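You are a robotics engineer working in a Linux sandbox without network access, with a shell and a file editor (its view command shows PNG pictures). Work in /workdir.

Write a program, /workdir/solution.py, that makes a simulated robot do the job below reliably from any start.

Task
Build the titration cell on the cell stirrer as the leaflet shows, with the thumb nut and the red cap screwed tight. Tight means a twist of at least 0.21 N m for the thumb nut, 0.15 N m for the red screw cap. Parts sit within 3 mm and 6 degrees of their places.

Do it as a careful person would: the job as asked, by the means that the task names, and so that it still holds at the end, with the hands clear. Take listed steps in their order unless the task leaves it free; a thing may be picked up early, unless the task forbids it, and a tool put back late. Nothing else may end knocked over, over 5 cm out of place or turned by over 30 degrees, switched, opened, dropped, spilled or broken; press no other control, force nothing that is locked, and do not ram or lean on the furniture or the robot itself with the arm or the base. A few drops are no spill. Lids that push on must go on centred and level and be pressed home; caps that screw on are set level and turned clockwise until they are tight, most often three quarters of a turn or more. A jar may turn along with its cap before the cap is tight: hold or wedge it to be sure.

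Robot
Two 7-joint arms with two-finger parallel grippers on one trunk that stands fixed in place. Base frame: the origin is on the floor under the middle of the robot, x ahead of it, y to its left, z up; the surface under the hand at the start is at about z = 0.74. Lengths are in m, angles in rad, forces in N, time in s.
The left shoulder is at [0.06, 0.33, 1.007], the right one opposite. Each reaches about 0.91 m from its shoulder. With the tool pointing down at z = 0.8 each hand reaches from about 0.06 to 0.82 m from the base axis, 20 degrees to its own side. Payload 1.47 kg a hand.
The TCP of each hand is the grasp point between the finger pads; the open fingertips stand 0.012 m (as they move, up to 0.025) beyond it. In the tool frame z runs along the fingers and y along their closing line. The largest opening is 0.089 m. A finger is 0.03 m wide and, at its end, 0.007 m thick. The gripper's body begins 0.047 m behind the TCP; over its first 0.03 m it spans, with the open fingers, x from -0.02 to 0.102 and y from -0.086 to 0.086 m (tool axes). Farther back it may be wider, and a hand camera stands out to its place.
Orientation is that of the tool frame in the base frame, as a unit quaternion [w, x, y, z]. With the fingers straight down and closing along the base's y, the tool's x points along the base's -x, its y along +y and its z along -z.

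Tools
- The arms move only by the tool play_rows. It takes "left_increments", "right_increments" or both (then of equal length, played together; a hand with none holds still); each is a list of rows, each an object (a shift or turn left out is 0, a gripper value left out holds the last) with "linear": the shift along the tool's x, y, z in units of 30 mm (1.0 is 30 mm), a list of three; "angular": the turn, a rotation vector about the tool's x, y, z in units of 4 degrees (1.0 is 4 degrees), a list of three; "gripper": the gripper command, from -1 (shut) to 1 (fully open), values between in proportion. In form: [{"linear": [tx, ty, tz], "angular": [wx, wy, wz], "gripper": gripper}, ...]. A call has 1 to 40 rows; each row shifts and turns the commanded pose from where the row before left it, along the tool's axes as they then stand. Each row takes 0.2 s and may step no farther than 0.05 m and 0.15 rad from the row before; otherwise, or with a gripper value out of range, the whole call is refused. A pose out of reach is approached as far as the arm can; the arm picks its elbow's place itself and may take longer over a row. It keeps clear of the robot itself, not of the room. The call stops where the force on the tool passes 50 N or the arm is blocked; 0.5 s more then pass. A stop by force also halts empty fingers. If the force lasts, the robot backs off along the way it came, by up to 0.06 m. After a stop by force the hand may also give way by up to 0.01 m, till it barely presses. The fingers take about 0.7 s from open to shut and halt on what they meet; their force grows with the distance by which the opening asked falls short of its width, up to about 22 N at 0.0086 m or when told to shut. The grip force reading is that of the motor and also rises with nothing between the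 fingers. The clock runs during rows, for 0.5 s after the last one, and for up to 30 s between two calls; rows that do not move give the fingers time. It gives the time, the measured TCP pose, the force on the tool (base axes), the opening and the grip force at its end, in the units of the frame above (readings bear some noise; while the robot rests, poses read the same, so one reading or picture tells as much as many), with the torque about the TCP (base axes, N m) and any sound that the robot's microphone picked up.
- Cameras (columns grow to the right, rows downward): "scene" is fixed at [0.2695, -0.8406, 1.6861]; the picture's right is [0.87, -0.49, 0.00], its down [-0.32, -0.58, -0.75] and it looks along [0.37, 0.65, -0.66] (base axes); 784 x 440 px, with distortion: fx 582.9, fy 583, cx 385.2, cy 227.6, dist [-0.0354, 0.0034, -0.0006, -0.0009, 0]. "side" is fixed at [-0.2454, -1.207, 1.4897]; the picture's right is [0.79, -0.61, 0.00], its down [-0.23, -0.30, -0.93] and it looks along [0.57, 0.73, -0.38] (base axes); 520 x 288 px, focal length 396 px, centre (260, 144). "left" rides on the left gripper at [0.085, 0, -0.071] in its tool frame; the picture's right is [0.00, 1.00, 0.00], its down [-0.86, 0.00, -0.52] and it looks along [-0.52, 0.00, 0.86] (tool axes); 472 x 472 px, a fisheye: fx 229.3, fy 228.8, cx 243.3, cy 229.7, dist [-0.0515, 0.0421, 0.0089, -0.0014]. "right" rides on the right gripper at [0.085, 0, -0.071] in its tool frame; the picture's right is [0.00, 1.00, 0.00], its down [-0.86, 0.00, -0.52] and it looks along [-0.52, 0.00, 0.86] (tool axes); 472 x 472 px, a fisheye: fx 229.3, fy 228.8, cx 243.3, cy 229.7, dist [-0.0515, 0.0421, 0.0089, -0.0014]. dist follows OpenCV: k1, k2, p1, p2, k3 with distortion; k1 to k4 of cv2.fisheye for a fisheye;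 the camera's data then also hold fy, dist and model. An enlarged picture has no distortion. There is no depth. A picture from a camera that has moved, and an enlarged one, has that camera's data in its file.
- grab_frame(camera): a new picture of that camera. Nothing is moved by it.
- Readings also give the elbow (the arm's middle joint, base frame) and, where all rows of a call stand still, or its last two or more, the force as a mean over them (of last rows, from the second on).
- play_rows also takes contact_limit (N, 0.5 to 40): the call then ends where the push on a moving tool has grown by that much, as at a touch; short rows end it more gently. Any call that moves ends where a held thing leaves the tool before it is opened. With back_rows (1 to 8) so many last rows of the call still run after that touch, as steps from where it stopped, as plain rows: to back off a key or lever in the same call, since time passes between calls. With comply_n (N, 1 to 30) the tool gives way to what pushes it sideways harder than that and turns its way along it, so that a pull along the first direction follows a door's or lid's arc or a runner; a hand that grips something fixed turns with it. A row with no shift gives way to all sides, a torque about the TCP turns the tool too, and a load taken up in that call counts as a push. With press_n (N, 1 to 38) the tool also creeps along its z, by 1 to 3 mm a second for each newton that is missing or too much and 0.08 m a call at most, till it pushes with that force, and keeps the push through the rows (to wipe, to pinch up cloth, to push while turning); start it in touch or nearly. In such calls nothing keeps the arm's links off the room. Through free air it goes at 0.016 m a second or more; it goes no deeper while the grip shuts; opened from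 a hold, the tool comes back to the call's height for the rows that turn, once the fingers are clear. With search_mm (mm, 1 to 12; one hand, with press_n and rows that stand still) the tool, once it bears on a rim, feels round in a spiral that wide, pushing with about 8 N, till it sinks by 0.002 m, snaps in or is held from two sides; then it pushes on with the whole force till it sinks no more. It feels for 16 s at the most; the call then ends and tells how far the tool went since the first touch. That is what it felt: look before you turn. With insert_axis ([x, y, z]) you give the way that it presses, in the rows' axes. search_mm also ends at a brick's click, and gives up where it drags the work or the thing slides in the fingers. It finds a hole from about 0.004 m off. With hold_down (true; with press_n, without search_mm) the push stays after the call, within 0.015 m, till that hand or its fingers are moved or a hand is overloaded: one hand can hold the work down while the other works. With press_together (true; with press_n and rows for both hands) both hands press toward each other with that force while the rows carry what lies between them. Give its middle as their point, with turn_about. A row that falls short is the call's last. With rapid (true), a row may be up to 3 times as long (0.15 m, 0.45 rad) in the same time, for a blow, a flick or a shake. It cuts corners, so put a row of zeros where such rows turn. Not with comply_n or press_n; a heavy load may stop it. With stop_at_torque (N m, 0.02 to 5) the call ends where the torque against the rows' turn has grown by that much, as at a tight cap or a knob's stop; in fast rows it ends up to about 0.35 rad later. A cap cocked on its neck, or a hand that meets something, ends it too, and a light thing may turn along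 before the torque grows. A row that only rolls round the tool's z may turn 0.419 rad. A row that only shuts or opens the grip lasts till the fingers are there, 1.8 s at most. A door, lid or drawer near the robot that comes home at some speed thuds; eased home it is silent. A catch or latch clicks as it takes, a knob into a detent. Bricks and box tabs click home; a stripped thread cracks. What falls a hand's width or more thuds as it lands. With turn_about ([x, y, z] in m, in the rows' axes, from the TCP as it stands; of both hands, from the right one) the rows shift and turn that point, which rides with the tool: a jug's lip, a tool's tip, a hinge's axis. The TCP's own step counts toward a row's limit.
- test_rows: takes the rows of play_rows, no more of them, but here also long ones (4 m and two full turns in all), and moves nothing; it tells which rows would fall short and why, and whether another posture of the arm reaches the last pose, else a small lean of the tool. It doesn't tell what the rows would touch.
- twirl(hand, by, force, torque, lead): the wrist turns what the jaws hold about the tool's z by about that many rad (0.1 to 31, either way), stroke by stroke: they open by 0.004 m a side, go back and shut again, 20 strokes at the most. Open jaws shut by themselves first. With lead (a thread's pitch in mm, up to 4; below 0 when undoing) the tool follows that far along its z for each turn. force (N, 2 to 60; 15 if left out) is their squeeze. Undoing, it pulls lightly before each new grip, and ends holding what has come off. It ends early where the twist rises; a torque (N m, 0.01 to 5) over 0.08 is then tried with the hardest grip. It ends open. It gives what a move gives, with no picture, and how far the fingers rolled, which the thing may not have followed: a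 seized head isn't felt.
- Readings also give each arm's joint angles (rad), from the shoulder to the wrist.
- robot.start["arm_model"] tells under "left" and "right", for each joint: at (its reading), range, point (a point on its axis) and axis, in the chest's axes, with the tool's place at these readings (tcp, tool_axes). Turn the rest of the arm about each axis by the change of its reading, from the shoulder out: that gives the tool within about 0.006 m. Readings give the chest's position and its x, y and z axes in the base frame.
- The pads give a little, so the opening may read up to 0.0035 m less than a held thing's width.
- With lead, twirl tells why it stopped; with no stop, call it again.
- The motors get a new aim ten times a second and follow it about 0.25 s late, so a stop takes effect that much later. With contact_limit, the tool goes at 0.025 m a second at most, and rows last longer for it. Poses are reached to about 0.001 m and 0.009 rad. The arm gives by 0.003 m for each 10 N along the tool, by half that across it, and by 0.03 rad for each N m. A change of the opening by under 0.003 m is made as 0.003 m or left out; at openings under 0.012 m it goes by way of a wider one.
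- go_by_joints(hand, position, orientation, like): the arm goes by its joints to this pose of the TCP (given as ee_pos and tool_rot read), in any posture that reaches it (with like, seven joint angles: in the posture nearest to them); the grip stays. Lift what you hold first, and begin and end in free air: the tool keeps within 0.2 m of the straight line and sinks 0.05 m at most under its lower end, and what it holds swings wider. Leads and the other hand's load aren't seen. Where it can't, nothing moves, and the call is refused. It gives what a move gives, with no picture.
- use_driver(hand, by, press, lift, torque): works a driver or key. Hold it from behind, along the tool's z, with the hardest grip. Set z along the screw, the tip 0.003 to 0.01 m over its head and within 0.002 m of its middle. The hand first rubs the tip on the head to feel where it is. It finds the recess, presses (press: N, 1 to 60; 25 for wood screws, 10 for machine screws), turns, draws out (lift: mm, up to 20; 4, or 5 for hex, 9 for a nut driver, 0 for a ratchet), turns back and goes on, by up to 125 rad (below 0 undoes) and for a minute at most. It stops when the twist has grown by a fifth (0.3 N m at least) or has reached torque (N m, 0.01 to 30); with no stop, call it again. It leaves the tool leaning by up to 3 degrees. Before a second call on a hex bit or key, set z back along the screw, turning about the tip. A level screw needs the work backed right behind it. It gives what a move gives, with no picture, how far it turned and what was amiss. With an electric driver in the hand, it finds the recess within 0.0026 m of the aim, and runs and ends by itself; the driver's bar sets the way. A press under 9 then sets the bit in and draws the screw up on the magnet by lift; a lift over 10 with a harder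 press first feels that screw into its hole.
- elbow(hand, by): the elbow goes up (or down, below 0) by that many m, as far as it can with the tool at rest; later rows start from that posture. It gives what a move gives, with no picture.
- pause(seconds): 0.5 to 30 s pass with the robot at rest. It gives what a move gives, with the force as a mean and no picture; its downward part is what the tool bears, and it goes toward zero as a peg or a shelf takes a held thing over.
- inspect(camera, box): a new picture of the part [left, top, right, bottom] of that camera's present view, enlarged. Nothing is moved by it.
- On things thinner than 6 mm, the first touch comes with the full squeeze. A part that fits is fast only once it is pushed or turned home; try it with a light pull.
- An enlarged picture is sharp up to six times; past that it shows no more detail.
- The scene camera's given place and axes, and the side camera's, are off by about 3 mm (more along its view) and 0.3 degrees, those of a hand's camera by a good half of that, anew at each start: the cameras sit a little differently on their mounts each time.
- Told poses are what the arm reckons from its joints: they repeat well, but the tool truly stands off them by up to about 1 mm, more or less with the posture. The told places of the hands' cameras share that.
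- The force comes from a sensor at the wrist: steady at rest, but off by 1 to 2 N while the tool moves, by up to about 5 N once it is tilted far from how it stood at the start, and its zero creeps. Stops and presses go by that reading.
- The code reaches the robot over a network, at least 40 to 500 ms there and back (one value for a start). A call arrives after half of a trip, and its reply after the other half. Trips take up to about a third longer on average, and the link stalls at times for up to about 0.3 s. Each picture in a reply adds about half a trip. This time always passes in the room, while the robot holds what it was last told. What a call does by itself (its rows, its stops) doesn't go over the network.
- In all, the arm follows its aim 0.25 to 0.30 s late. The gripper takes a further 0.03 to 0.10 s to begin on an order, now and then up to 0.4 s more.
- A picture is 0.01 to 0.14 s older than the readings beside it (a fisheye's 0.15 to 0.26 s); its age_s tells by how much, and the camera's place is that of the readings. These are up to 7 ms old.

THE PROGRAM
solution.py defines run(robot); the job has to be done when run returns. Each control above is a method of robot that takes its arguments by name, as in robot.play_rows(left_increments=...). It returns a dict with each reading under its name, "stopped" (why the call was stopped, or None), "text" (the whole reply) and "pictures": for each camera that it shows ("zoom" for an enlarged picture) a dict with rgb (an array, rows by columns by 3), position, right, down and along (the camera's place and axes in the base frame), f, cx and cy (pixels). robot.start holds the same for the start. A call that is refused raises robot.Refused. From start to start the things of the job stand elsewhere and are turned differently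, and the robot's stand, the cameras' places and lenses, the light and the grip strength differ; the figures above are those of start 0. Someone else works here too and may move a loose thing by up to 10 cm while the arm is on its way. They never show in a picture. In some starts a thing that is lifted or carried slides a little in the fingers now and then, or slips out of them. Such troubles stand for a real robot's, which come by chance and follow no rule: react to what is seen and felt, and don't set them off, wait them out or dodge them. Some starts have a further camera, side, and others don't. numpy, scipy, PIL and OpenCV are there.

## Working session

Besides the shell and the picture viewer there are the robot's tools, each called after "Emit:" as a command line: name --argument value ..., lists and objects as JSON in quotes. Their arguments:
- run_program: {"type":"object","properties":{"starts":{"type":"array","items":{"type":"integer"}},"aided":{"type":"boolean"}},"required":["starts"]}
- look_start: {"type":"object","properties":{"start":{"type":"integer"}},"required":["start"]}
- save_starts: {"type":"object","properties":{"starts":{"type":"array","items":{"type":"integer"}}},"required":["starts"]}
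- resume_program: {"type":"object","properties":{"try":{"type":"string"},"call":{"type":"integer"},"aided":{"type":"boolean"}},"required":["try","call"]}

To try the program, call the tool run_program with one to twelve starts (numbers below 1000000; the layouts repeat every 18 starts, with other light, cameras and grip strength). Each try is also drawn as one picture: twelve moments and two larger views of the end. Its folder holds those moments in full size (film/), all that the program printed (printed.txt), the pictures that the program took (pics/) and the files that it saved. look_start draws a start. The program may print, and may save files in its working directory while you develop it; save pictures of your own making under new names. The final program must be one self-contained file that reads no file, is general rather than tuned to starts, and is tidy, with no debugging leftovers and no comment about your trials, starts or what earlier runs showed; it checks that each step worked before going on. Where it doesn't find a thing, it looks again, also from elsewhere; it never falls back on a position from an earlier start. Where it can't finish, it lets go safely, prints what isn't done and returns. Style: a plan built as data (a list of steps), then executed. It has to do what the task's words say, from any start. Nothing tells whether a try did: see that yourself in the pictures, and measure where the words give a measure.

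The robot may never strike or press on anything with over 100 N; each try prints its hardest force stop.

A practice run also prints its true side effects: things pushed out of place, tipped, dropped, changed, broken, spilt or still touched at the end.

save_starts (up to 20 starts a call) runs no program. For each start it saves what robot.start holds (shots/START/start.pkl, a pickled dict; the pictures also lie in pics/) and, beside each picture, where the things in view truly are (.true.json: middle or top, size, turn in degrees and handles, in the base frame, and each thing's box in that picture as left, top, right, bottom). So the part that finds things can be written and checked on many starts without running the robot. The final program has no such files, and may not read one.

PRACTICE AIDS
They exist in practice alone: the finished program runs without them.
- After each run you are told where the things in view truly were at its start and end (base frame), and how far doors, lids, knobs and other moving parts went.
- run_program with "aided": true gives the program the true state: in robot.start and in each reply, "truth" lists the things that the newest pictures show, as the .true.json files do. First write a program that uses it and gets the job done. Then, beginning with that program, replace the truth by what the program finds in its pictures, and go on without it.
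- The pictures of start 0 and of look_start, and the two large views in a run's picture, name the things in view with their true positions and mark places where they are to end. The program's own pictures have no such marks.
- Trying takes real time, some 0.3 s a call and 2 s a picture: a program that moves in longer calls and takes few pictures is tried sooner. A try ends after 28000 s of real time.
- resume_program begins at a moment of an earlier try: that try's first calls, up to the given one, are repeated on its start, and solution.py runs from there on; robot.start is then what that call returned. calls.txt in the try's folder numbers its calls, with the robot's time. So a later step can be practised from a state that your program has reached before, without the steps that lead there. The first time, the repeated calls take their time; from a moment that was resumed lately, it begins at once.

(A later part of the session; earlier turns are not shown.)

```bash
cd /workdir; ls; wc -l src/*.py; cat mk.sh; cat src/a_base.py src/b_parts.py
```

```text
col.py
dev.py
e1.py
e10.py
e11.py
e2.py
e3.py
e4.py
e5.py
e6.py
e7.py
e8.py
e9.py
fing.py
fing2.py
fitlid.py
harness.py
lay.py
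mk.sh
mo.py
mont.py
ortho.py
pics
pk.py
prog.py
runs
rv.py
shots
solution.py
src
start0
summ.py
t.py
tp.py
tv.py
v
x1.py
x2.py
x3.py
x4.py
x5.py
   66 src/a_base.py
  153 src/b_parts.py
  121 src/c_vision.py
  238 src/d_hand.py
  172 src/e_room.py
  221 src/f_job.py
  207 src/g_steps.py
 1178 total
#!/bin/bash
cd /workdir; cat src/[a-z]_*.py > prog.py; if [ "$1" = final ]; then cp prog.py solution.py; else cat prog.py harness.py > solution.py; fi; python -c "import ast;ast.parse(open('solution.py').read())"; wc -l prog.py
"""Builds the titration cell on its stirrer, as the leaflet shows.

Shapes are given in mm in a thing's own frame; all else is in m and rad. A pose is a 4 x 4 matrix in the base frame.
"""
import itertools
from dataclasses import dataclass
from functools import cache, cached_property

import cv2
import numpy as np
from scipy.spatial.transform import Rotation

MM = 1e-3
UP = np.array([0.0, 0.0, 1.0])
TABLE = 0.74
BENCH = np.array([[0.28, -0.46], [0.92, 0.47]])     # the part of the table where the kit may stand
LEFT_WALL, FRONT_WALL = 0.49, 0.99


class Trouble(Exception):
    """Something did not go as it should have."""


# ---------------------------------------------------------------- poses

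def pose_of(position=(0.0, 0.0, 0.0), rotvec=(0.0, 0.0, 0.0)):
    """Poses from positions and rotation vectors; either may be an array of them."""
    position, rotvec = np.broadcast_arrays(np.asarray(position, float), np.asarray(rotvec, float))
    pose = np.tile(np.eye(4), position.shape[:-1] + (1, 1))
    pose[..., :3, :3] = Rotation.from_rotvec(rotvec.reshape(-1, 3).copy()).as_matrix().reshape(rotvec.shape + (3,))
    pose[..., :3, 3] = position
    return pose


def spin(angle):
    """Turns about the z axis."""
    return pose_of(rotvec=np.multiply.outer(angle, UP))


def lift(height):
    """Shifts along the z axis."""
    return pose_of(np.multiply.outer(height, UP))


def attitude(heading, lean):
    """The tool with its camera toward `heading` and its fingers leaning that way from straight down."""
    return spin(heading) @ np.diag([1.0, -1.0, -1.0, 1.0]) @ pose_of(rotvec=np.multiply.outer(lean, [0, 1, 0]))


def carry(pose, points):
    """Points given in the frame of one or more poses, in the outer frame."""
    return points @ np.swapaxes(pose[..., :3, :3], -1, -2) + pose[..., None, :3, 3]


def rotvec_of(pose):
    return Rotation.from_matrix(pose[..., :3, :3]).as_rotvec()


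def lattice(low, high, spacing=np.inf):
    """Points that fill the box between two corners; only its corners if no spacing is given."""
    counts = np.maximum(2, np.ceil(np.abs(np.subtract(high, low)) / spacing) + 1).astype(int)
    axes = [np.unique(np.linspace(a, b, n)) for a, b, n in zip(low, high, counts)]
    return np.stack(np.meshgrid(*axes, indexing="ij"), -1).reshape(-1, len(axes))


inverse, norm = np.linalg.inv, np.linalg.norm


# ---------------------------------------------------------------- the kit

FAR = 0.025     # a gap of this size is as good as any


@dataclass(frozen=True)
class Solid:
    """An upright prism whose outline is a circle or, with `half`, a rounded rectangle."""
    radius: float
    bottom: float
    top: float
    shade: str = ""             # how it stands out in a picture, if it is looked for
    at: tuple = (0, 0)
    half: tuple = (0, 0)
    wall: float = np.inf        # its thickness, if it is a tube
    hole: bool = False

    def outline(self, count):
        """Points round the outline, and the normals there that lead out of the material."""
        angle = (np.arange(count) + 0.5) * 2 * np.pi / count
        ray = np.stack([np.cos(angle), np.sin(angle)], 1)
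        if any(self.half):
            ray *= np.add(self.half, self.radius) / np.abs(ray).max(1, keepdims=True)
        core = np.clip(ray, np.negative(self.half), self.half)
        normal = (ray - core) / norm(ray - core, axis=1, keepdims=True)
        return (self.at + core + self.radius * normal) * MM, -normal if self.hole else normal

    def probes(self, eyes, scale, count):
        """For each eye, points just inside and just outside of the edge that it shows against its background."""
        point, normal = self.outline(count)
        sight = eyes[:, None, :2] - point
        facing = np.clip(4 * (sight * normal).sum(2) / np.hypot(sight[..., 0], sight[..., 1]), -1, 1)
        height = MM * (self.top + self.bottom - facing * (self.top - self.bottom))[..., None] / 2 * UP
        return [np.c_[point + step * normal, np.zeros(count)] + height
                for step in (-min(scale, self.wall * MM / 2), scale)]

    def hull(self, levels=2):
        """Points on its side."""
        return np.concatenate([np.c_[self.outline(16)[0], np.full(16, z * MM)]
                               for z in np.linspace(self.bottom, self.top, levels)])

    def gap(self, points, upward):
        """Distance of points from it, with the room under it filled in; gaps over it count `upward` times."""
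        x, y, z = points.T / MM
        beside = np.hypot(np.maximum(np.abs(x - self.at[0]) - self.half[0], 0),
                          np.maximum(np.abs(y - self.at[1]) - self.half[1], 0)) - self.radius
        beside = np.maximum(beside, -beside - self.wall)
        over = upward * np.maximum(z - self.top, min(self.bottom, 0) - z)
        return MM * np.where((beside > 0) & (over > 0), np.hypot(beside, over), np.maximum(beside, over))


@dataclass(frozen=True)
class Line:
    """A straight edge, with the way that leads out of the material."""
    start: tuple
    end: tuple
    outward: tuple
    shade: str

    def probes(self, eyes, scale, count):
        points = np.tile(MM * np.linspace(self.start, self.end, count), (len(eyes), 1, 1))
        return [points + step * np.array(self.outward) for step in (-scale, scale)]


@dataclass(frozen=True)
class Grip:
    """The round band by which a part is held: its width, and the heights between which the fingers may lie."""
    width: float
    floor: float
    top: float
    at: tuple = (0, 0)


@dataclass(frozen=True)
class Kind:
    solids: tuple
    grip: Grip = None
    grain: float = 3.0          # the spacing at which a search cannot miss it
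    clear: float = 0.35         # the likeness from which a close look has seen it

    @cached_property
    def body(self):
        return [solid for solid in self.solids if not solid.hole]

    @cached_property
    def edges(self):
        return [solid for solid in self.solids if solid.shade]

    @cached_property
    def points(self):
        return np.concatenate([solid.hull(4) for solid in self.body])

    @cached_property
    def rim(self):
        """Points on the upper edges by which it is known."""
        return np.concatenate([solid.hull()[16::2] for solid in self.edges])

    @cached_property
    def extent(self):
        return norm(self.points[:, :2], axis=1).max()

    @cached_property
    def round(self):
        return not any(any(solid.at + solid.half) for solid in self.solids)

    def gap(self, pose, points, upward=1.0):
        """Distance of points from such a thing, where that is small enough to matter."""
        local = carry(inverse(pose).astype(np.float32), points)
        near = (np.abs(local[:, 0]) < self.extent + FAR) & (np.abs(local[:, 1]) < self.extent + FAR)
        near &= local[:, 2] < self.points[:, 2].max() + FAR
        gaps = np.full(len(points), FAR, np.float32)
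        gaps[near] = np.min([solid.gap(local[near], upward) for solid in self.body], 0)
        return gaps


def tube(radius, wall, bottom, top, shade):
    return Solid(radius, bottom, top, shade, wall=wall), Solid(radius - wall, bottom, top, shade, wall=wall, hole=True)


POST, NECK, WIDE_PORT, LEFT_PORT, RIGHT_PORT = (0, 68), (0, -27), (0, 20.7), (-25.3, -2.1), (25.3, -2.1)
NARROW_SLEEVE = Kind((Solid(6.6, 0, 12), Solid(9.5, 12, 21, "grey")), Grip(19, 13.2, 21))
KINDS = {
    "stirrer": Kind((*tube(28.5, 5, 42, 54, "dark"), Solid(3, 40, 42, "pale", (0, 18), (52, 72)),
                     Solid(7, 42, 141, at=POST), Solid(4, 141, 181, at=POST))),
    "rack": Kind((Solid(2, 0, 34, "wood", half=(80, 44)),), grain=10),
    "leaflet": Kind((Solid(1, 0, 0, "paper", half=(209, 152)), Solid(15, -200, 15, half=(209, 152))), grain=20),
    "glass": Kind((Solid(22.5, 0, 30, wall=3), Solid(38, 40, 100, wall=3), *tube(38, 3, 100, 100, "pale")),
                  Grip(76, 72, 100), clear=0.22),
    "disc": Kind((Solid(10, 0, 11, "yellow"),), Grip(20, 3, 11), grain=4),
    "lid": Kind((Solid(42.5, 0, 19.5, "blue"), Solid(11, 10, 34.5, "blue", POST), Solid(9, 19, 41, at=NECK),
                 Solid(2, 10, 19, at=(0, 52), half=(12, 10)), Solid(11.2, 17.5, 19.5, "blue", WIDE_PORT, hole=True),
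                 *(Solid(7.1, 17.5, 19.5, "blue", port, hole=True) for port in (LEFT_PORT, RIGHT_PORT))),
                Grip(18, 22, 41, NECK), grain=6),
    "thumb nut": Kind((Solid(9, 0, 4), Solid(14, 4, 16, "dark")), Grip(28, 2.5, 16), grain=4),
    "septum": Kind((Solid(4.5, 0, 7), Solid(8.3, 7, 15, "grey")), Grip(17, 8.2, 15)),
    "red cap": Kind((Solid(13.5, 0, 22, "red"),), Grip(27, 5, 22), grain=4),
    "left sleeve": NARROW_SLEEVE,
    "right sleeve": NARROW_SLEEVE,
    "wide sleeve": Kind((Solid(10.6, 0, 12), Solid(13.5, 12, 21, "grey")), Grip(27, 13.2, 21)),
    "black electrode": Kind((Solid(4.5, 0, 64), Solid(7.5, 64, 96, "dark"), Solid(5, 96, 104, "yellow")),
                            Grip(15, 74, 96)),
    "gas tube": Kind((Solid(4.5, 0, 64), Solid(7.5, 64, 90, "purple"), Solid(3.3, 90, 100)), Grip(15, 72, 90)),
    "generator": Kind((Solid(8.5, 0, 64), Solid(12, 64, 90, "green")), Grip(24, 72, 90), grain=4),
    "drying tube": Kind((Solid(5.3, 0, 12), Solid(11, 12, 52), Solid(8.5, 52, 62, "pale")), Grip(22, 30, 52)),
}
LOOSE = ("stirrer", "rack", "leaflet", "glass", "disc", "lid", "thumb nut", "red cap", "generator")
RACKED = {"wide sleeve": (-60, -26, 22), "left sleeve": (-20, -26, 22), "right sleeve": (20, -26, 22),
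          "septum": (60, -26, 27), "drying tube": (-20, 26, 22), "black electrode": (20, 26, 4),
          "gas tube": (60, 26, 4)}
RACK_TOP, HALF_TURNS = 34 * MM, spin(np.array([0, np.pi]))
LEAFLET_STANCE = pose_of((0, 0, 0.1325), (np.radians(60), 0, 0))
```

```bash
cd /workdir; cat src/c_vision.py src/d_hand.py
```

```text
# ---------------------------------------------------------------- seeing

HUES = {"blue": (-0.35, 0.51), "red": (1.0, -0.04), "yellow": (0.15, -0.8), "green": (-0.5, -0.26),
        "purple": (0.3, 0.42), "wood": (0.11, -0.26)}       # log red over green, log blue over green


class View:
    """An enlarged picture from a hand's camera. `screens` are point sets whose hulls hide what lies behind them."""

    def __init__(self, picture, offset, screens, white=None):
        axes = np.array([picture[key] for key in ("right", "down", "along")])
        self.eye, self.focal = picture["position"] + offset, picture["f"]
        lens = np.array([[self.focal, 0, picture["cx"]], [0, self.focal, picture["cy"]], [0, 0, 1]]) @ axes
        self.lens = np.c_[lens, -lens @ self.eye]
        self.open = np.ones(picture["rgb"].shape[:2], np.float32)
        for points in screens:
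            pixels = carry(self.lens, points)
            pixels = pixels[pixels[:, 2] > 0.005]
            if len(pixels):
                hull = cv2.convexHull((pixels[:, :2] / pixels[:, 2:]).astype(np.int32))
                cv2.fillConvexPoly(self.open, hull, 0)
        log = np.log(cv2.GaussianBlur(picture["rgb"].astype(np.float32), (0, 0), 0.8) + 6)
        self.white = np.median(log[:len(log) * 2 // 3], (0, 1)) if white is None else white
        red, green, blue = np.moveaxis(log - self.white, 2, 0)
        self.tint, self.light = (red - green) + 1j * (blue - green), (red + green + blue) / 3
        self.shades = {}

    def seen_from(self, frame):
        """Makes it a view of the points of another frame."""
        self.lens, self.eye = self.lens @ frame, carry(inverse(frame), self.eye[None])[0]
        return self

    def shade(self, name, blur):
        """A picture in which what is `name` stands about 1 over its surroundings."""
        if (name, blur) not in self.shades:
            if name in HUES:
                match = self.tint / complex(*HUES[name])
                image = np.clip(match.real - np.abs(match.imag), 0, 1.3)
            elif name == "black":
                image = -np.exp(self.light).clip(max=1)
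            elif name == "paper":
                ink = np.clip((cv2.blur(self.light, (7, 7)) - self.light - 0.05) / 0.02, 0, 3)
                cream = -cv2.blur(self.tint.imag, (7, 7)) / 0.1
                image = (ink + np.clip(cream, -0.5, 1)) * (cream < 2)
            else:
                by_light, by_tint = {"dark": (-1.5, -2.0), "pale": (4.0, -3.0), "grey": (0.0, -4.0)}[name]
                image = by_light * self.light + by_tint * np.abs(self.tint)
            self.shades[name, blur] = cv2.GaussianBlur(image.astype(np.float32), (0, 0), blur)
        return self.shades[name, blur]

    def sample(self, image, poses, points):
        """An image's values at points (one set for each pose), and whether these are in plain view."""
        u, v, depth = np.moveaxis(carry((self.lens @ poses).astype(np.float32), points.astype(np.float32)), 2, 0)
        u, v = u / np.maximum(depth, 1e-3), v / np.maximum(depth, 1e-3)
        return cv2.remap(image, u, v, cv2.INTER_LINEAR), cv2.remap(self.open, u, v, cv2.INTER_NEAREST)


def likeness(views, edges, poses, scale, count=32):
    """How well the pictures show these edges for each pose, from -1 to 1, judged `scale` to either side of them."""
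    total, seen = np.zeros(len(poses)), np.zeros(len(poses))
    for view in views:
        pixels = carry(view.lens, poses[:, :3, 3])
        inside = np.abs(pixels[:, :2] / pixels[:, 2:] - len(view.open) / 2).max(1) < 1.5 * len(view.open)
        chosen = np.flatnonzero(inside & (pixels[:, 2] > 0))
        for some in np.array_split(chosen, len(chosen) // 20000 + 1) if len(chosen) else ():
            blur = max(0.5, round(0.8 * scale * view.focal / np.median(pixels[chosen, 2])) / 2)
            eye = np.einsum("nji,nj->ni", poses[some, :3, :3], view.eye - poses[some, :3, 3])
            for edge in edges:
                (inner, inner_seen), (outer, outer_seen) = (view.sample(view.shade(edge.shade, blur), poses[some], points)
                                                            for points in edge.probes(eye, scale, count))
                total[some] += (np.tanh(1.5 * (inner - outer)) * inner_seen * outer_seen).sum(1)
                seen[some] += (inner_seen * outer_seen).sum(1)
    return 1.4 * total / (seen + 0.4 * count * len(edges))


def nudged(pose, steps):
    """The pose shifted by steps[:, :3] and turned about its own origin by steps[:, 3:], along the base's axes."""
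    poses = pose_of(rotvec=steps[:, 3:]) @ pose
    poses[:, :3, 3] = pose[:3, 3] + steps[:, :3]
    return poses


def ways_on_table(kind):
    return np.eye(6)[:2] if kind.round else np.eye(6)[[0, 1, 5]] / [[1], [1], [kind.extent]]


def refine(views, edges, pose, ways, scales):
    """Climbs from a pose to the one that the pictures show best; gives it with its likeness."""
    steps = np.array(list(itertools.product((0, -1, 1), repeat=len(ways)))) @ ways
    for scale in scales:
        for stride in (scale / 2, scale / 5, scale / 12):
            for _ in range(6):
                poses = nudged(pose, steps * stride)
                scores = likeness(views, edges, poses, scale)
                pose = poses[scores.argmax()]
                if scores.argmax() == 0:
                    break
    return pose, scores.max()


def search(views, kind, stance, area):
    """The best pose for a thing that stands like `stance` somewhere in an area, with its likeness."""
    grain, edges = kind.grain * MM, kind.edges
    yaws = np.zeros(1) if kind.round else np.arange(-np.pi, np.pi, min(grain / kind.extent * 1.5, 0.2))
    centred = [solid for solid in edges if not any(solid.at + solid.half)]
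    places = lattice(*area, grain)
    poses = np.repeat((spin(np.zeros(1) if centred else yaws[yaws < 0]) @ stance)[:, None], len(places), 1)
    poses[..., :2, 3] = places
    scores = np.array([likeness(views, centred or edges, turned, grain, 16 if centred else 32) for turned in poses])
    scores, found = scores.max(0), []
    for _ in range(6):
        if np.isfinite(scores.max()):
            place = places[scores.argmax()]
            scores[norm(places - place, axis=1) < 3 * grain] = -np.inf
            turned = spin(yaws) @ stance
            turned[:, :2, 3] = place
            best = turned[likeness(views, edges, turned, grain).argmax()]
            found.append(refine(views, edges, best, ways_on_table(kind), (grain, grain / 2)))
    return max(found, key=lambda pair: pair[1])


# ---------------------------------------------------------------- hands and arms

CAMERA = np.array([85.0, 0.0, -71.0]) * MM
CAMERA_AXES = np.array([[0.0, 1.0, 0.0], [-0.857, 0.0, -0.516], [-0.516, 0.0, 0.857]])
FULL_OPENING = 0.089
ELBOW_LIMIT = 0.356     # farther to the left, the elbow may meet the wall


def fingertip(opening):
    """How far the fingertips stand beyond the TCP."""
    return np.sqrt(0.055 ** 2 - (opening / 2 - 0.0095) ** 2) - 0.030


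def finger_boxes(opening):
    """Plates, spines, knuckles and linkages of both fingers, as pairs of corners in the tool frame."""
    boxes = [[(-16, 0, -40), (16, 7, 0)], [(-8.3, 7, -40), (8.3, 13.5, -8)], [(-14, 2, -58), (14, 17, -39)]]
    boxes += [[(-14, 10 + 7 * k, -80), (14, 17 + 7 * k, -44 - 6.5 * k)] for k in (1, 2, 3, 4)]
    boxes = MM * np.array(boxes) + (0, opening / 2, fingertip(opening))
    return np.concatenate([boxes, boxes * (1, -1, 1)])


def finger_edges(opening, side):
    """A finger's outline as the hand's camera sees it, in the tool's axes from the level of the tips."""
    pad, back = side * opening / MM / 2, side * (opening / MM / 2 + 7)
    return [Line((16, pad + 2 * side, -1.75), (16, back - side, -1.75), (0.6, 0, 0.8), "black"),
            Line((16, back, -4), (16, back, -13), (0, side, 0), "black"),
            Line((11, pad, -0.63), (-11, pad, -0.63), (0, -side, 0), "black"),
            Line((-14.2, pad, -7), (-14.2, pad, -21), (0, -side, 0), "black")]


PALM, *BACK_OF_HAND = MM * np.array([[(-22, -51, -150), (38, 51, -47)], [(-58, -19, -125), (-33, 19, -82)],
                                     [(75, -16, -104), (115, 16, -66)], [(-50, -50, -290), (50, 50, -150)]])


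def hand_points(opening, spacing):
    """Points all over the hand and the wrist, in the tool frame."""
    fingers = [lattice(*box, spacing * (1 if box[1, 2] > 0 else 1.6)) for box in finger_boxes(opening)]
    return np.concatenate(fingers + [lattice(*box, spacing * 3.5) for box in (PALM, *BACK_OF_HAND)])


class Kinematics:
    """Joint angles and poses of one arm. Postures are solved with the elbow upright, in the arm's own plane."""

    def __init__(self, model, chest):
        self.told = np.array(model["at"])
        self.points = np.array(model["point"]) + chest
        self.axes = np.array(model["axis"]) / norm(model["axis"], axis=1, keepdims=True)
        self.tool = pose_of(np.add(model["tcp"], chest), Rotation.from_matrix(model["tool_axes"]).inv().as_rotvec())

    def forward(self, angles):
        """For rows of angles: the tool's poses, and a point on each joint's axis with that axis."""
        pose, points, axes = np.tile(np.eye(4), (len(angles), 1, 1)), [], []
        for point, axis, change in zip(self.points, self.axes, (angles - self.told).T):
            points.append(carry(pose, point[None])[:, 0])
            axes.append(pose[:, :3, :3] @ axis)
            pose = pose @ pose_of(point, np.outer(change, axis)) @ pose_of(-point)
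        return pose @ self.tool, np.stack(points, 1), np.stack(axes, 1)

    def solve(self, poses):
        """Angles for poses, and how much each posture strains the arm (infinite if it is out of reach)."""
        shape, poses = poses.shape[:-2], poses.reshape(-1, 4, 4)
        wrist = poses[:, :3, 3] - 0.247 * poses[:, :3, 2] - self.points[0]
        angles = np.tile([0.0, 0.2, 0.0, 1.6, 0.0, 1.2, 0.0], (len(poses), 1))
        angles[:, 0] = np.arctan2(wrist[:, 1], wrist[:, 0]) * self.axes[0, 2]
        tool, _, axes = self.forward(angles)
        wanted = inverse(tool) @ poses
        angles[:, 6] = np.arctan2(wanted[:, 1, 0], wanted[:, 0, 0]) * (axes[:, 6] * tool[:, :3, 2]).sum(1)
        for _ in range(14):
            tool, points, axes = self.forward(angles)
            error = np.c_[poses[:, :3, 3] - tool[:, :3, 3], 0.25 * rotvec_of(poses @ inverse(tool))]
            moves = np.concatenate([np.cross(axes, tool[:, None, :3, 3] - points), 0.25 * axes], 2)
            moves[:, 2] = 0
            step = (moves @ np.linalg.solve(np.swapaxes(moves, 1, 2) @ moves + 1e-4 * np.eye(6), error[..., None]))[..., 0]
            angles += step * 0.4 / np.abs(step).max(1, keepdims=True).clip(0.4)
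        elbow, bend, roll = angles[:, 3], angles[:, 5], np.abs(angles[:, 6])
        # how near the arm is to each of its limits: 1 at the limit, 0 where it is at ease
        near = np.max([(0.8 - elbow) / 0.25, (elbow - 2.6) / 0.3, (0.4 - bend) / 0.25, (roll - 2.2) / 0.5,
                       (points[:, 3, 1] - ELBOW_LIMIT) / 0.012 + 1], 0).clip(0)
        strain = 3 * (1.1 - elbow).clip(0) + 0.1 * roll + 8 * near ** 2
        strain[(near > 1) | (norm(error, axis=1) > MM)] = np.inf
        return angles.reshape(shape + (7,)), strain.reshape(shape)


@dataclass(frozen=True)
class Load:
    """A part in a hand, and where it was taken from."""
    name: str
    in_hand: np.ndarray     # its pose in the tool frame
    origin: np.ndarray
    support: str

    @property
    def kind(self):
        return KINDS[self.name]


class Arm:
    """The moves, the touch and the sight of one arm."""

    def __init__(self, robot, side, readings):
        self.robot, self.side, self.readings = robot, side, readings
        self.kinematics = Kinematics(robot.start["arm_model"][side], robot.start["chest position"])
        self.outward = 1 if side == "left" else -1
        self.home = pose_of((0.22, 0.33 * self.outward, 1.15)) @ attitude(0.0, 0.26)
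        self.hub = pose_of((0.45, 0.28 * self.outward, 1.12)) @ attitude(0.0, 0.26)
        self.camera_error, self.white = np.zeros(3), None
        self.load = None                            # the part that it holds
        self.aim = self.pose                        # the commanded pose

    def read(self, what):
        return np.array(self.readings[f"{self.side}_{what}"])

    @property
    def pose(self):
        return pose_of(self.read("ee_pos"), Rotation.from_quat(np.roll(self.read("tool_rot"), -1)).as_rotvec())

    @property
    def holds(self):
        return self.load is not None and self.read("width") / MM > self.load.kind.grip.width - 5

    def call(self, control, may_stop=False, **arguments):
        try:
            reply = getattr(self.robot, control)(**arguments)
        except self.robot.Refused as refusal:
            raise Trouble(f"the {self.side} arm refused a move: {refusal}") from refusal
        self.readings.update(reply)
        if reply["stopped"]:
            self.aim = self.pose
        if self.load and not self.holds:
            raise Trouble(f"the {self.load.name} slipped out of the fingers")
        if reply["stopped"] and not may_stop:
            raise Trouble(f"the {self.side} arm was stopped: {reply['stopped']}")
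        return reply

    def play(self, rows, **options):
        """Plays rows; tells whether one of the options ended them early."""
        may_stop = bool(options.keys() - {"turn_about"})
        for first in range(0, len(rows), 40):
            arguments = {f"{self.side}_increments": rows[first:first + 40], **options}
            if self.call("play_rows", may_stop, **arguments)["stopped"]:
                return True
        return False

    def follow(self, poses, **options):
        """Moves the tool through poses, one row for each."""
        steps, self.aim = inverse(np.r_[[self.aim], poses[:-1]]) @ poses, poses[-1]
        rows = [{"linear": (step[:3, 3] / 0.03).tolist(), "angular": (rotvec_of(step) / np.radians(4)).tolist()}
                for step in steps]
        return self.play(rows, **options)

    def glide(self, goal, stride=0.015, **options):
        """Moves the tool along a straight line."""
        shift, turn = (goal - self.aim)[:3, 3], rotvec_of(goal @ inverse(self.aim))
        count = int(max(norm(shift) / stride, norm(turn) / 0.12)) + 1
        return self.follow(nudged(self.aim, np.outer(np.arange(1, count + 1) / count, np.r_[shift, turn])), **options)

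    def sink_to(self, height, force=5.0):
        """Lowers the TCP gently to a height or to a touch; gives how far short of the height it is."""
        far = lift(height - self.aim[2, 3]) @ self.aim
        if self.aim[2, 3] - height < 0.03 or not self.glide(lift(0.018) @ far, 0.005, contact_limit=force):
            self.glide(far, 0.003, contact_limit=force)
        return self.pose[2, 3] - height

    def feel(self):
        """Feels round for the hole under the held part and lets the part sink into it."""
        self.play([{}] * 8, press_n=8, search_mm=4, insert_axis=(-self.aim[2, :3]).tolist())
        self.aim = self.pose

    def press_along(self, shift, force):
        """Presses down on what the held part touches and moves sideways meanwhile."""
        count = int(norm(shift) / MM) + 1
        rows = [{}] * 5 + [{"linear": (shift @ self.aim[:3, :3] / count / 0.03).tolist()}] * count + [{}] * 2
        self.play(rows, press_n=force, insert_axis=(-self.aim[2, :3]).tolist())
        self.aim = self.pose

    def ease(self, idle):
        """Rises until the tool no longer presses; `idle` is what it bears in free air."""
        for _ in range(5):
            push = self.read("wrist_force")[2] - idle
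            if push > 1.2:
                self.glide(lift(0.45 * MM * push) @ self.aim)
        self.aim = self.pose

    def turn(self, pivot, angle, **options):
        """Turns the tool clockwise about the vertical through a point of the tool frame."""
        count = int(abs(angle) / 0.135) + 1
        row = {"angular": (-self.aim[2, :3] * angle / count / np.radians(4)).tolist()}
        stopped = self.play([row] * count, turn_about=pivot.tolist(), **options)
        self.aim = self.pose
        return stopped

    def twist(self, pivot):
        """The torque that the tool feels about the vertical through a point of the tool frame."""
        return (self.read("wrist_torque") - np.cross(self.pose[:3, :3] @ pivot, self.read("wrist_force")))[2]

    def swing(self, pose, angles):
        quaternion = np.roll(Rotation.from_matrix(pose[:3, :3]).as_quat(), 1)
        self.call("go_by_joints", hand=self.side, position=pose[:3, 3].tolist(), orientation=quaternion.tolist(),
                  like=angles.tolist())
        self.aim = pose

    def open_to(self, opening):
        self.play([{"gripper": float(np.clip(2 * opening / FULL_OPENING - 1, -1, 1))}])

    def rest(self):
        self.call("pause", seconds=0.5)

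    def screens(self):
        """Outlines of what the hand and its load hide from the camera."""
        boxes = [*finger_boxes(self.read("width")), PALM]
        hulls = [lattice(box.min(0) - MM, box.max(0) + MM) for box in boxes]
        if self.load:
            hulls += [carry(self.load.in_hand, solid.hull()) for solid in self.load.kind.body]
        return [carry(self.pose, hull) for hull in hulls]

    def look(self, points, margin, screens=()):
        """An enlarged picture that takes in the points and a margin round them."""
        lens, tool = self.robot.start["pictures"][self.side], self.pose
        right, down, along = CAMERA_AXES @ (carry(inverse(tool), points) - CAMERA).T
        aside = np.hypot(right, down) + 1e-9
        pixels = np.c_[right, down] * (lens["f"] * np.arctan2(aside, along) / aside)[:, None] + (lens["cx"], lens["cy"])
        half = np.clip(np.ptp(pixels, axis=0).max() / 2 + lens["f"] * margin / np.hypot(aside, along).mean(), 40, 140)
        middle = np.clip((pixels.min(0) + pixels.max(0)) / 2, half, len(lens["rgb"]) - half)
        corner, size = (middle - half).astype(int), int(2 * half)
        picture = self.call("inspect", camera=self.side, box=np.r_[corner, corner + size].tolist())["pictures"]["zoom"]
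        return View(picture, tool[:3, :3] @ self.camera_error, screens, self.white)

    def sight_fingers(self):
        """How far the camera is from its told place, judged by the open fingertips, and how clearly they show."""
        tips = lift(fingertip(self.read("width")))
        fingers = [finger_edges(self.read("width"), side) for side in (-1, 1)]
        corners = [carry(self.pose @ tips, MM * np.array([edge.end for edge in finger])) for finger in fingers]
        views = [self.look(points, 0.005).seen_from(self.pose) for points in corners]
        ways = np.c_[CAMERA_AXES * [[1], [1], [2]], np.zeros((3, 3))]
        seen, score = refine(views, sum(fingers, []), tips, ways, MM * np.array([4, 2, 1, 0.4]))
        return self.camera_error + (tips - seen)[:3, 3], score
```

```bash
cd /workdir; cat src/e_room.py src/f_job.py
```

```text
# ---------------------------------------------------------------- the room: where things are, and ways round them

LEANS = np.radians(np.arange(0, 41, 5))
HEADINGS = np.radians(np.arange(0, 360, 10))
OFFSETS = np.array([-9.0, -4.5, 0.0, 4.5, 9.0])     # of a part's axis from the middle of the pads, mm
TALLEST = TABLE + 0.11                              # no loose part reaches higher
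TO_TAKE, TO_LEAVE = 10 * MM, 5 * MM                 # how much wider than a part the fingers open
NEIGHBOUR = Kind((Solid(5, 0, 30, at=(0, -300), half=(400, 290)), Solid(5, 0, 270, at=(250, -350), half=(150, 290))))
RESTING_HAND = Kind((Solid(100, 0, 900),))


def grasps_of(grip):
    """Tool poses in a part's frame, by lean, offset and heading, and how poor a hold each gives."""
    sine = np.sin(LEANS)[:, None]
    crossing = grip.floor + (OFFSETS + 16) * sine       # the height at which the pads' end crosses the part's axis
    overlap = np.minimum(grip.top - crossing, (15 - OFFSETS) / (sine + 1e-6))
    anchors = pose_of(np.r_[grip.at, 0] * MM) @ lift(crossing * MM)
    tools = pose_of(-np.outer(OFFSETS * MM, [1, 0, 0]) - fingertip(grip.width * MM) * UP)
    poses = anchors[:, :, None] @ attitude(HEADINGS[None, None], LEANS[:, None, None]) @ tools[None, :, None]
    cost = 1.7 * LEANS[:, None] + np.abs(OFFSETS + 12 * sine) / 15 + 0.3 * (6 - overlap).clip(0)
    return poses, np.where(overlap < 3, np.inf, cost)[..., None]


class Room:
    """What is known of the things on the table, and the planning that goes by it."""

    def __init__(self, arms):
        self.arms = arms
        self.where = {}     # poses of the things that are not in a hand
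        self.on = {}        # what a thing stands in or on, if not the table

    def move(self, name, pose):
        """Notes a thing's new pose, and those of the things that stand on it."""
        for other in [other for other, base in self.on.items() if base == name]:
            self.move(other, pose @ inverse(self.where[name]) @ self.where[other])
        self.where[name] = pose

    def stack_under(self, name):
        """A thing and what it stands on, down to the one that stands on the table."""
        return [name] + (self.stack_under(self.on[name]) if name in self.on else [])

    def found(self, name, pose):
        """Notes a thing's new pose, and shifts along all that stands with it."""
        lowest = self.stack_under(name)[-1]
        self.move(lowest, pose @ inverse(self.where[name]) @ self.where[lowest])

    def screens(self, name):
        """Outlines of what may stand between a camera and the upper edges of a thing."""
        level = carry(self.where[name], KINDS[name].rim)[:, 2].min()
        hulls = [carry(pose, solid.hull()) for other, pose in self.where.items() if other != name
                 for solid in KINDS[other].body if np.isinf(solid.wall)]
        return [np.maximum(hull, (-np.inf, -np.inf, level)) for hull in hulls if hull[:, 2].max() > level + 2 * MM]

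    def clearance(self, arm, poses, points, without=None, upward=1.0):
        """For each tool pose, the smallest gap between points of the tool frame and anything else."""
        points = carry(poses.astype(np.float32), points.astype(np.float32))
        x, y, z = points.reshape(-1, 3).T
        gaps = np.minimum(np.minimum(FRONT_WALL - x, LEFT_WALL - y), np.minimum(upward * (z - TABLE), FAR))
        things = [(KINDS[name], pose) for name, pose in self.where.items() if name != without]
        things += [(RESTING_HAND, pose_of((*other.home[:2, 3], TABLE))) for other in self.arms if other is not arm]
        for kind, pose in things + [(NEIGHBOUR, pose_of((0.6, -0.42, TABLE)))]:
            gaps = np.minimum(gaps, kind.gap(pose, points.reshape(-1, 3), upward))
        return gaps.reshape(points.shape[:-1]).min(-1)

    def moving_points(self, arm):
        points = hand_points(arm.read("width"), 0.011)
        return np.r_[points, carry(arm.load.in_hand, arm.load.kind.points)] if arm.load else points

    def above(self, arm, pose):
        """The lowest pose straight over this one at which the hand and its load are in free air."""
        poses = lift(np.arange(0.01, 0.2, 0.005)) @ pose
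        gaps = self.clearance(arm, poses, self.moving_points(arm)).clip(max=0.018)
        return poses[np.argmax(gaps - 0.001 * (arm.kinematics.solve(poses)[1] - 2).clip(0))]

    def route(self, arm, goal):
        """Poses and postures through which the arm gets to a pose by its joints, clear of everything."""
        def raised(pose):
            inward = (arm.kinematics.points[0] - pose[:3, 3]) * (1, 1, 0)
            return [pose_of(height * (UP + slant * inward / norm(inward))) @ pose
                    for height in (0.03, 0.06, 0.1, 0.15, 0.2) for slant in (0.0, 0.5)]

        stops = np.array([arm.pose, *raised(arm.pose), arm.hub, *raised(goal), goal])
        angles, strain = arm.kinematics.solve(stops)
        if np.isinf(strain[-1]):
            raise Trouble(f"the {arm.side} arm does not reach its goal")
        angles[0], points = arm.read("joint angles"), self.moving_points(arm)
        elbow_limit = max(ELBOW_LIMIT, arm.read("elbow")[1] + 3 * MM)
        needed = min(0.014, 0.8 * self.clearance(arm, stops[[0, -1]], points).min())

        @cache
        def is_free(first, second):
            tools, joints, _ = arm.kinematics.forward(np.linspace(angles[first], angles[second], 30))
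            tools[:, :3, 3] += np.linspace(*(stops[[first, second], :3, 3] - tools[[0, -1], :3, 3]), 30)
            return joints[:, 3, 1].max() < elbow_limit and self.clearance(arm, tools, points).min() > needed

        usable = np.flatnonzero(np.isfinite(strain))
        choices = [[[], *([[stop] for stop in usable if low <= stop < high])] for low, high in ((1, 11), (11, 12), (12, 22))]
        routes = [[0, *sum(via, []), 22] for via in itertools.product(*choices)]
        routes.sort(key=lambda route: (norm(np.diff(stops[route, :3, 3], axis=0), axis=1) + 0.03).sum())
        for route in routes:
            if all(is_free(*leg) for leg in itertools.pairwise(route)):
                return list(zip(stops[route[1:]], angles[route[1:]]))
        raise Trouble(f"the {arm.side} arm has no free way to its goal")

    def vantage(self, arm, pose, name):
        """A pose near this one from which the camera sees a thing past the load and the other things."""
        heading = spin(np.arctan2(pose[1, 0], pose[0, 0]))
        shifts = carry(heading, lattice((-0.12, -0.09, 0.0), (0.0, 0.09, 0.12), 0.0301))
        poses = pose_of(shifts) @ pose
        targets = carry(self.where[name], KINDS[name].rim)
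        eyes = carry(poses, CAMERA[None])
        sights = eyes[:, :, None] + (targets - eyes)[:, :, None] * np.linspace(0.1, 0.96, 36)[:, None]
        sights = sights.reshape(len(poses), -1, 3)
        hidden = np.min([KINDS[other].gap(at, sights.reshape(-1, 3)) for other, at in self.where.items()
                         if other != name], 0) < 0
        if arm.load:
            hidden |= arm.load.kind.gap(arm.load.in_hand, carry(inverse(poses), sights).reshape(-1, 3)) < 2 * MM
        toward = carry(inverse(poses), targets).mean(1) - CAMERA
        askew = np.arccos(toward @ CAMERA_AXES[2] / norm(toward, axis=1) * 0.999)
        cost = 4 * hidden.reshape(len(poses), len(targets), -1).any(2).mean(1) + 6 * norm(shifts, axis=1) + askew ** 2
        cost += 0.3 * arm.kinematics.solve(poses)[1]
        cost[self.clearance(arm, poses, self.moving_points(arm)) < 0.015] = np.inf
        return poses[cost.argmin()] if np.isfinite(cost.min()) else pose

    def effort(self, arm, name, tools, spare, headroom):
        """The cost of working on a part at tool poses (by lean, offset and heading) and of rising from there."""
        plain = tools[:, len(OFFSETS) // 2, None]
        strain = arm.kinematics.solve(np.array([plain, lift(headroom) @ plain]))[1].max(0)
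        cost = np.repeat(strain, len(OFFSETS), 1)
        points = hand_points(min(FULL_OPENING, KINDS[name].grip.width * MM + spare), 0.006)
        gaps = self.clearance(arm, tools[np.isfinite(cost)], points, without=name, upward=3.0)
        cost[np.isfinite(cost)] += np.where(gaps > 0.3 * MM, 4 * MM / gaps.clip(0.3 * MM), np.inf)
        return cost

    def headroom(self, name):
        """How far over its grasp the hand waits for a last look at a part."""
        kind, foot = KINDS[name], self.where[name][2, 3]
        return max(foot + kind.points[:, 2].max(), TALLEST) - foot - kind.grip.floor * MM

    def plan_transfer(self, name, seat, depth):
        """The arm, and its tool's poses in the part's frame now and when seated, that move a part best."""
        kind, (grasps, hold) = KINDS[name], grasps_of(KINDS[name].grip)
        options = []
        for arm in self.arms:
            taking = hold + self.effort(arm, name, self.where[name] @ grasps, TO_TAKE, self.headroom(name))
            leaving = self.effort(arm, name, seat @ grasps, TO_LEAVE, depth + 0.03)
            total = taking + (leaving.min(2, keepdims=True) if kind.round else leaving)
            best = np.unravel_index(total.argmin(), total.shape)
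            last = best[:2] + (leaving[best[:2]].argmin(),) if kind.round else best
            options.append((total[best], arm, grasps[best], grasps[last]))
        return cheapest(options, f"no grasp takes the {name} to its place")

    def plan_strokes(self, name, tight):
        """The arm, its tool's pose in a screw part's frame at the start of a stroke, and the stroke's angle."""
        grasps, hold = grasps_of(KINDS[name].grip)
        options = []
        for arm in self.arms:
            worst = cost = hold + self.effort(arm, name, tight @ grasps, TO_TAKE, 0.04)
            for count in range(1, 14):
                worst = np.maximum(worst, np.roll(cost, count, 2))
                best = np.unravel_index(worst.argmin(), worst.shape)
                options.append((worst[best] + 12 / count, arm, grasps[best], count * HEADINGS[1]))
        return cheapest(options, f"no grasp turns the {name}")


def cheapest(options, complaint):
    cost, *choice = min(options, key=lambda option: option[0])
    if np.isinf(cost):
        raise Trouble(complaint)
    return choice


# ---------------------------------------------------------------- skills

SURVEY_SPOTS = {"left": np.array([(0.70, 0.28), (0.46, 0.28), (0.62, 0.06)]),
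                "right": np.array([(0.70, -0.20), (0.46, -0.26), (0.46, 0.0)])}
LIKELY, SURE = 0.45, 0.6        # likenesses of a thing that a search has found
CLOSE_SCALES = MM * np.array([4.0, 2.0, 1.0, 0.6])


class Job:
    """The skills of which the steps are made."""

    def __init__(self, robot):
        readings = dict(robot.start)
        self.arms = [Arm(robot, side, readings) for side in ("left", "right")]
        self.room = Room(self.arms)
        self.where = self.room.where

    def go(self, arm, goal):
        for pose, angles in self.room.route(arm, goal):
            arm.swing(pose, angles)

    def rise(self, arm):
        arm.glide(self.room.above(arm, arm.aim), 0.008)

    def park(self, arm):
        if norm(arm.pose[:3, 3] - arm.home[:3, 3]) > 0.02:
            self.go(arm, arm.home)

    def make_way_for(self, arm):
        for other in self.arms:
            if other is not arm:
                self.park(other)

    # -------- finding things

    def overlook(self, arm, spot):
        """A wide picture from high over a spot of the table, or from as near to that as the arm gets."""
        shoulder = arm.kinematics.points[0, :2]
        heading = np.arctan2(*(spot - shoulder)[::-1])
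        poses = np.array([pose_of((*(spot + (shoulder - spot) * part), 1.16)) @ attitude(heading + turn, 0.26)
                          @ pose_of(-CAMERA) for part in (0.0, 0.1, 0.2, 0.3) for turn in (0.0, 0.5 * arm.outward)])
        self.go(arm, poses[np.argmin(arm.kinematics.solve(poses)[1] + 0.3 * np.arange(len(poses)))])
        arm.rest()
        return arm.look(np.array([[*spot, TABLE]]), 0.22, arm.screens())

    def survey(self, shift):
        """Pictures of the whole bench; on the way each camera is set right by its own fingers."""
        views = []
        for arm in self.arms:
            arm.open_to(FULL_OPENING)
            clearest = 0.2
            for spot in SURVEY_SPOTS[arm.side] + shift:
                views.append(self.overlook(arm, spot))
                arm.white = views[-1].white
                if clearest < SURE:
                    error, score = arm.sight_fingers()
                    if score > clearest:
                        arm.camera_error, clearest = error, score
            self.park(arm)
        return views

    def find_kit(self):
        for shift in ((0.0, 0.0), (0.04, -0.05), (-0.04, 0.03)):
            views = self.survey(shift)
            for name in set(LOOSE) - set(self.where):
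                stance = lift(TABLE) @ (LEAFLET_STANCE if name == "leaflet" else np.eye(4))
                pose, score = search(views, KINDS[name], stance, BENCH)
                if score > LIKELY:
                    self.where[name] = pose
            if set(LOOSE) <= set(self.where):
                break
        else:
            raise Trouble(f"not to be seen: {', '.join(sorted(set(LOOSE) - set(self.where)))}")

        def filled(rack):
            return {name: pose_of(carry(rack, MM * np.array([slot]))[0]) for name, slot in RACKED.items()}

        self.where.update(max(map(filled, self.where["rack"] @ HALF_TURNS), key=lambda parts: sum(
            likeness(views, KINDS[name].edges, pose[None], 4 * MM)[0] for name, pose in parts.items())))
        self.room.on.update(dict.fromkeys(RACKED, "rack"))

    def search_again(self, view, name, reach):
        """The best pose in a picture for a thing that has been moved, with its likeness."""
        old = self.where[name]
        area = np.clip(old[:2, 3] + [[-reach], [reach]], *BENCH)
        pose, score = search([view], KINDS[name], lift(old[2, 3]), area)
        if KINDS[name].round:
            pose[:3, :3] = old[:3, :3]
        elif name == "rack":
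            pose = max(pose @ HALF_TURNS, key=lambda turned: turned[:3, 0] @ old[:3, 0])
        return pose, score

    def review(self, arm, spot):
        """Looks down on a spot and notes what has been moved round it; tells whether all was in its place."""
        view, unmoved = self.overlook(arm, spot), True
        for name, old in list(self.where.items()):
            kind = KINDS[name]
            if name in self.room.on or name == "leaflet" or norm(old[:2, 3] - spot) > 0.2:
                continue
            if likeness([view], kind.edges, old[None], max(4, kind.grain) * MM)[0] < 0.3:
                pose, score = self.search_again(view, name, 0.12)
                if score > SURE:
                    self.room.found(name, pose)
                    unmoved = False
        return unmoved

    def seek(self, arm, name):
        """Looks for a thing that is no longer where it was: round that place, then all over the bench."""
        stack = self.room.stack_under(name)
        name = next((other for other in stack if not KINDS[other].round), stack[-1])
        finds = []
        for spot in (self.where[name][:2, 3], *SURVEY_SPOTS[arm.side]):
            finds.append(self.search_again(self.overlook(arm, spot), name, np.inf))
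            if finds[-1][1] > SURE:
                break
        pose, score = max(finds, key=lambda find: find[1])
        if score < LIKELY:
            raise Trouble(f"the {name} is not to be seen")
        self.room.found(name, pose)

    def measure(self, arm, name):
        """Takes a close look at a thing where it should be; gives its pose, or None if it is not there."""
        kind = KINDS[name]
        arm.rest()
        view = arm.look(carry(self.where[name], kind.rim), 0.015, arm.screens() + self.room.screens(name))
        pose, _ = refine([view], kind.edges, self.where[name], ways_on_table(kind), CLOSE_SCALES)
        return pose if likeness([view], kind.edges, pose[None], 2 * MM)[0] > kind.clear else None

    def confirm(self, arm, name):
        """Updates a thing's place from a close look; tells whether it was about where it was thought to be."""
        pose = self.measure(arm, name)
        if pose is None:
            self.seek(arm, name)
            return False
        shift = norm(pose[:3, 3] - self.where[name][:3, 3])
        self.room.found(name, pose)
        return shift < 8 * MM

    def sight(self, arm, name, near):
        """Finds a thing's exact place from a vantage near the pose that `near` gives."""
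        for _ in range(3):
            self.go(arm, self.room.vantage(arm, near(), name))
            if self.confirm(arm, name):
                return
        raise Trouble(f"the {name} does not stay where it is seen")

    # -------- handling things

    def close_on(self, arm, name, grasp):
        """Lowers the open fingers round a part and grips it; gives the part's pose in the tool frame."""
        grip, goal = KINDS[name].grip, self.where[name] @ grasp
        arm.glide(lift(arm.aim[2, 3] - goal[2, 3]) @ goal)
        if arm.sink_to(goal[2, 3], 6.0) > 3 * MM:
            raise Trouble(f"a finger met something beside the {name}")
        arm.open_to(0.0)
        if not -4 < arm.read("width") / MM - grip.width < 1.5:
            raise Trouble(f"the fingers did not close on the {name}")
        in_hand = inverse(arm.pose) @ self.where[name]
        in_hand[1, 3] -= carry(in_hand, MM * np.r_[grip.at, grip.top][None])[0, 1]
        return in_hand

    def take(self, name, destination, depth):
        """Picks a part up for the pose that `destination` gives; gives the arm, and its tool's pose in that frame."""
        reviewed = False
        for _ in range(5):
            arm, grasp, last = self.room.plan_transfer(name, destination(), depth)
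            self.make_way_for(arm)
            if not reviewed:
                reviewed = True
                if not self.review(arm, self.where[name][:2, 3]):
                    continue
            arm.open_to(KINDS[name].grip.width * MM + TO_TAKE)
            self.go(arm, self.room.above(arm, lift(self.room.headroom(name)) @ self.where[name] @ grasp))
            if self.confirm(arm, name):
                in_hand = self.close_on(arm, name, grasp)
                del self.where[name]
                arm.load = Load(name, in_hand, arm.pose @ in_hand, self.room.on.pop(name, None))
                self.rise(arm)
                return arm, last
        raise Trouble(f"the {name} does not stay where it is seen")

    def lower(self, arm, goal, depth):
        """Lowers the held part into a hole until it bears; gives how far the tool is then over its goal."""
        self.go(arm, self.room.above(arm, lift(depth) @ goal))
        idle = arm.read("wrist_force")[2]
        short = arm.sink_to(goal[2, 3] - 3 * MM) - 3 * MM
        if depth and short > 1.5 * MM:
            arm.feel()
            short = arm.sink_to(goal[2, 3] - 3 * MM) - 3 * MM
        arm.ease(idle)
        return short

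    def let_go(self, arm, pose, support):
        """Leaves the held part at a pose: opens the fingers a little and draws them straight up."""
        load, arm.load = arm.load, None
        self.where[load.name] = pose
        if support:
            self.room.on[load.name] = support
        arm.open_to(load.kind.grip.width * MM + TO_LEAVE)
        self.rise(arm)

    def put_back(self, arm):
        load = arm.load
        depth = TABLE + RACK_TOP - load.origin[2, 3] if load.support == "rack" else 0.0
        self.lower(arm, load.origin @ inverse(load.in_hand), depth)
        self.let_go(arm, load.origin, load.support)

    def recover(self):
        """Leaves both hands empty and in free air."""
        for arm in self.arms:
            arm.aim = arm.pose
            if arm.holds:
                self.rise(arm)
                self.put_back(arm)
            elif arm.load:
                self.let_go(arm, arm.load.origin, arm.load.support)
            elif arm.pose[2, 3] < 1.05:
                arm.open_to(arm.read("width") + TO_LEAVE * (arm.read("finger_force") > 3))
                self.rise(arm)
```

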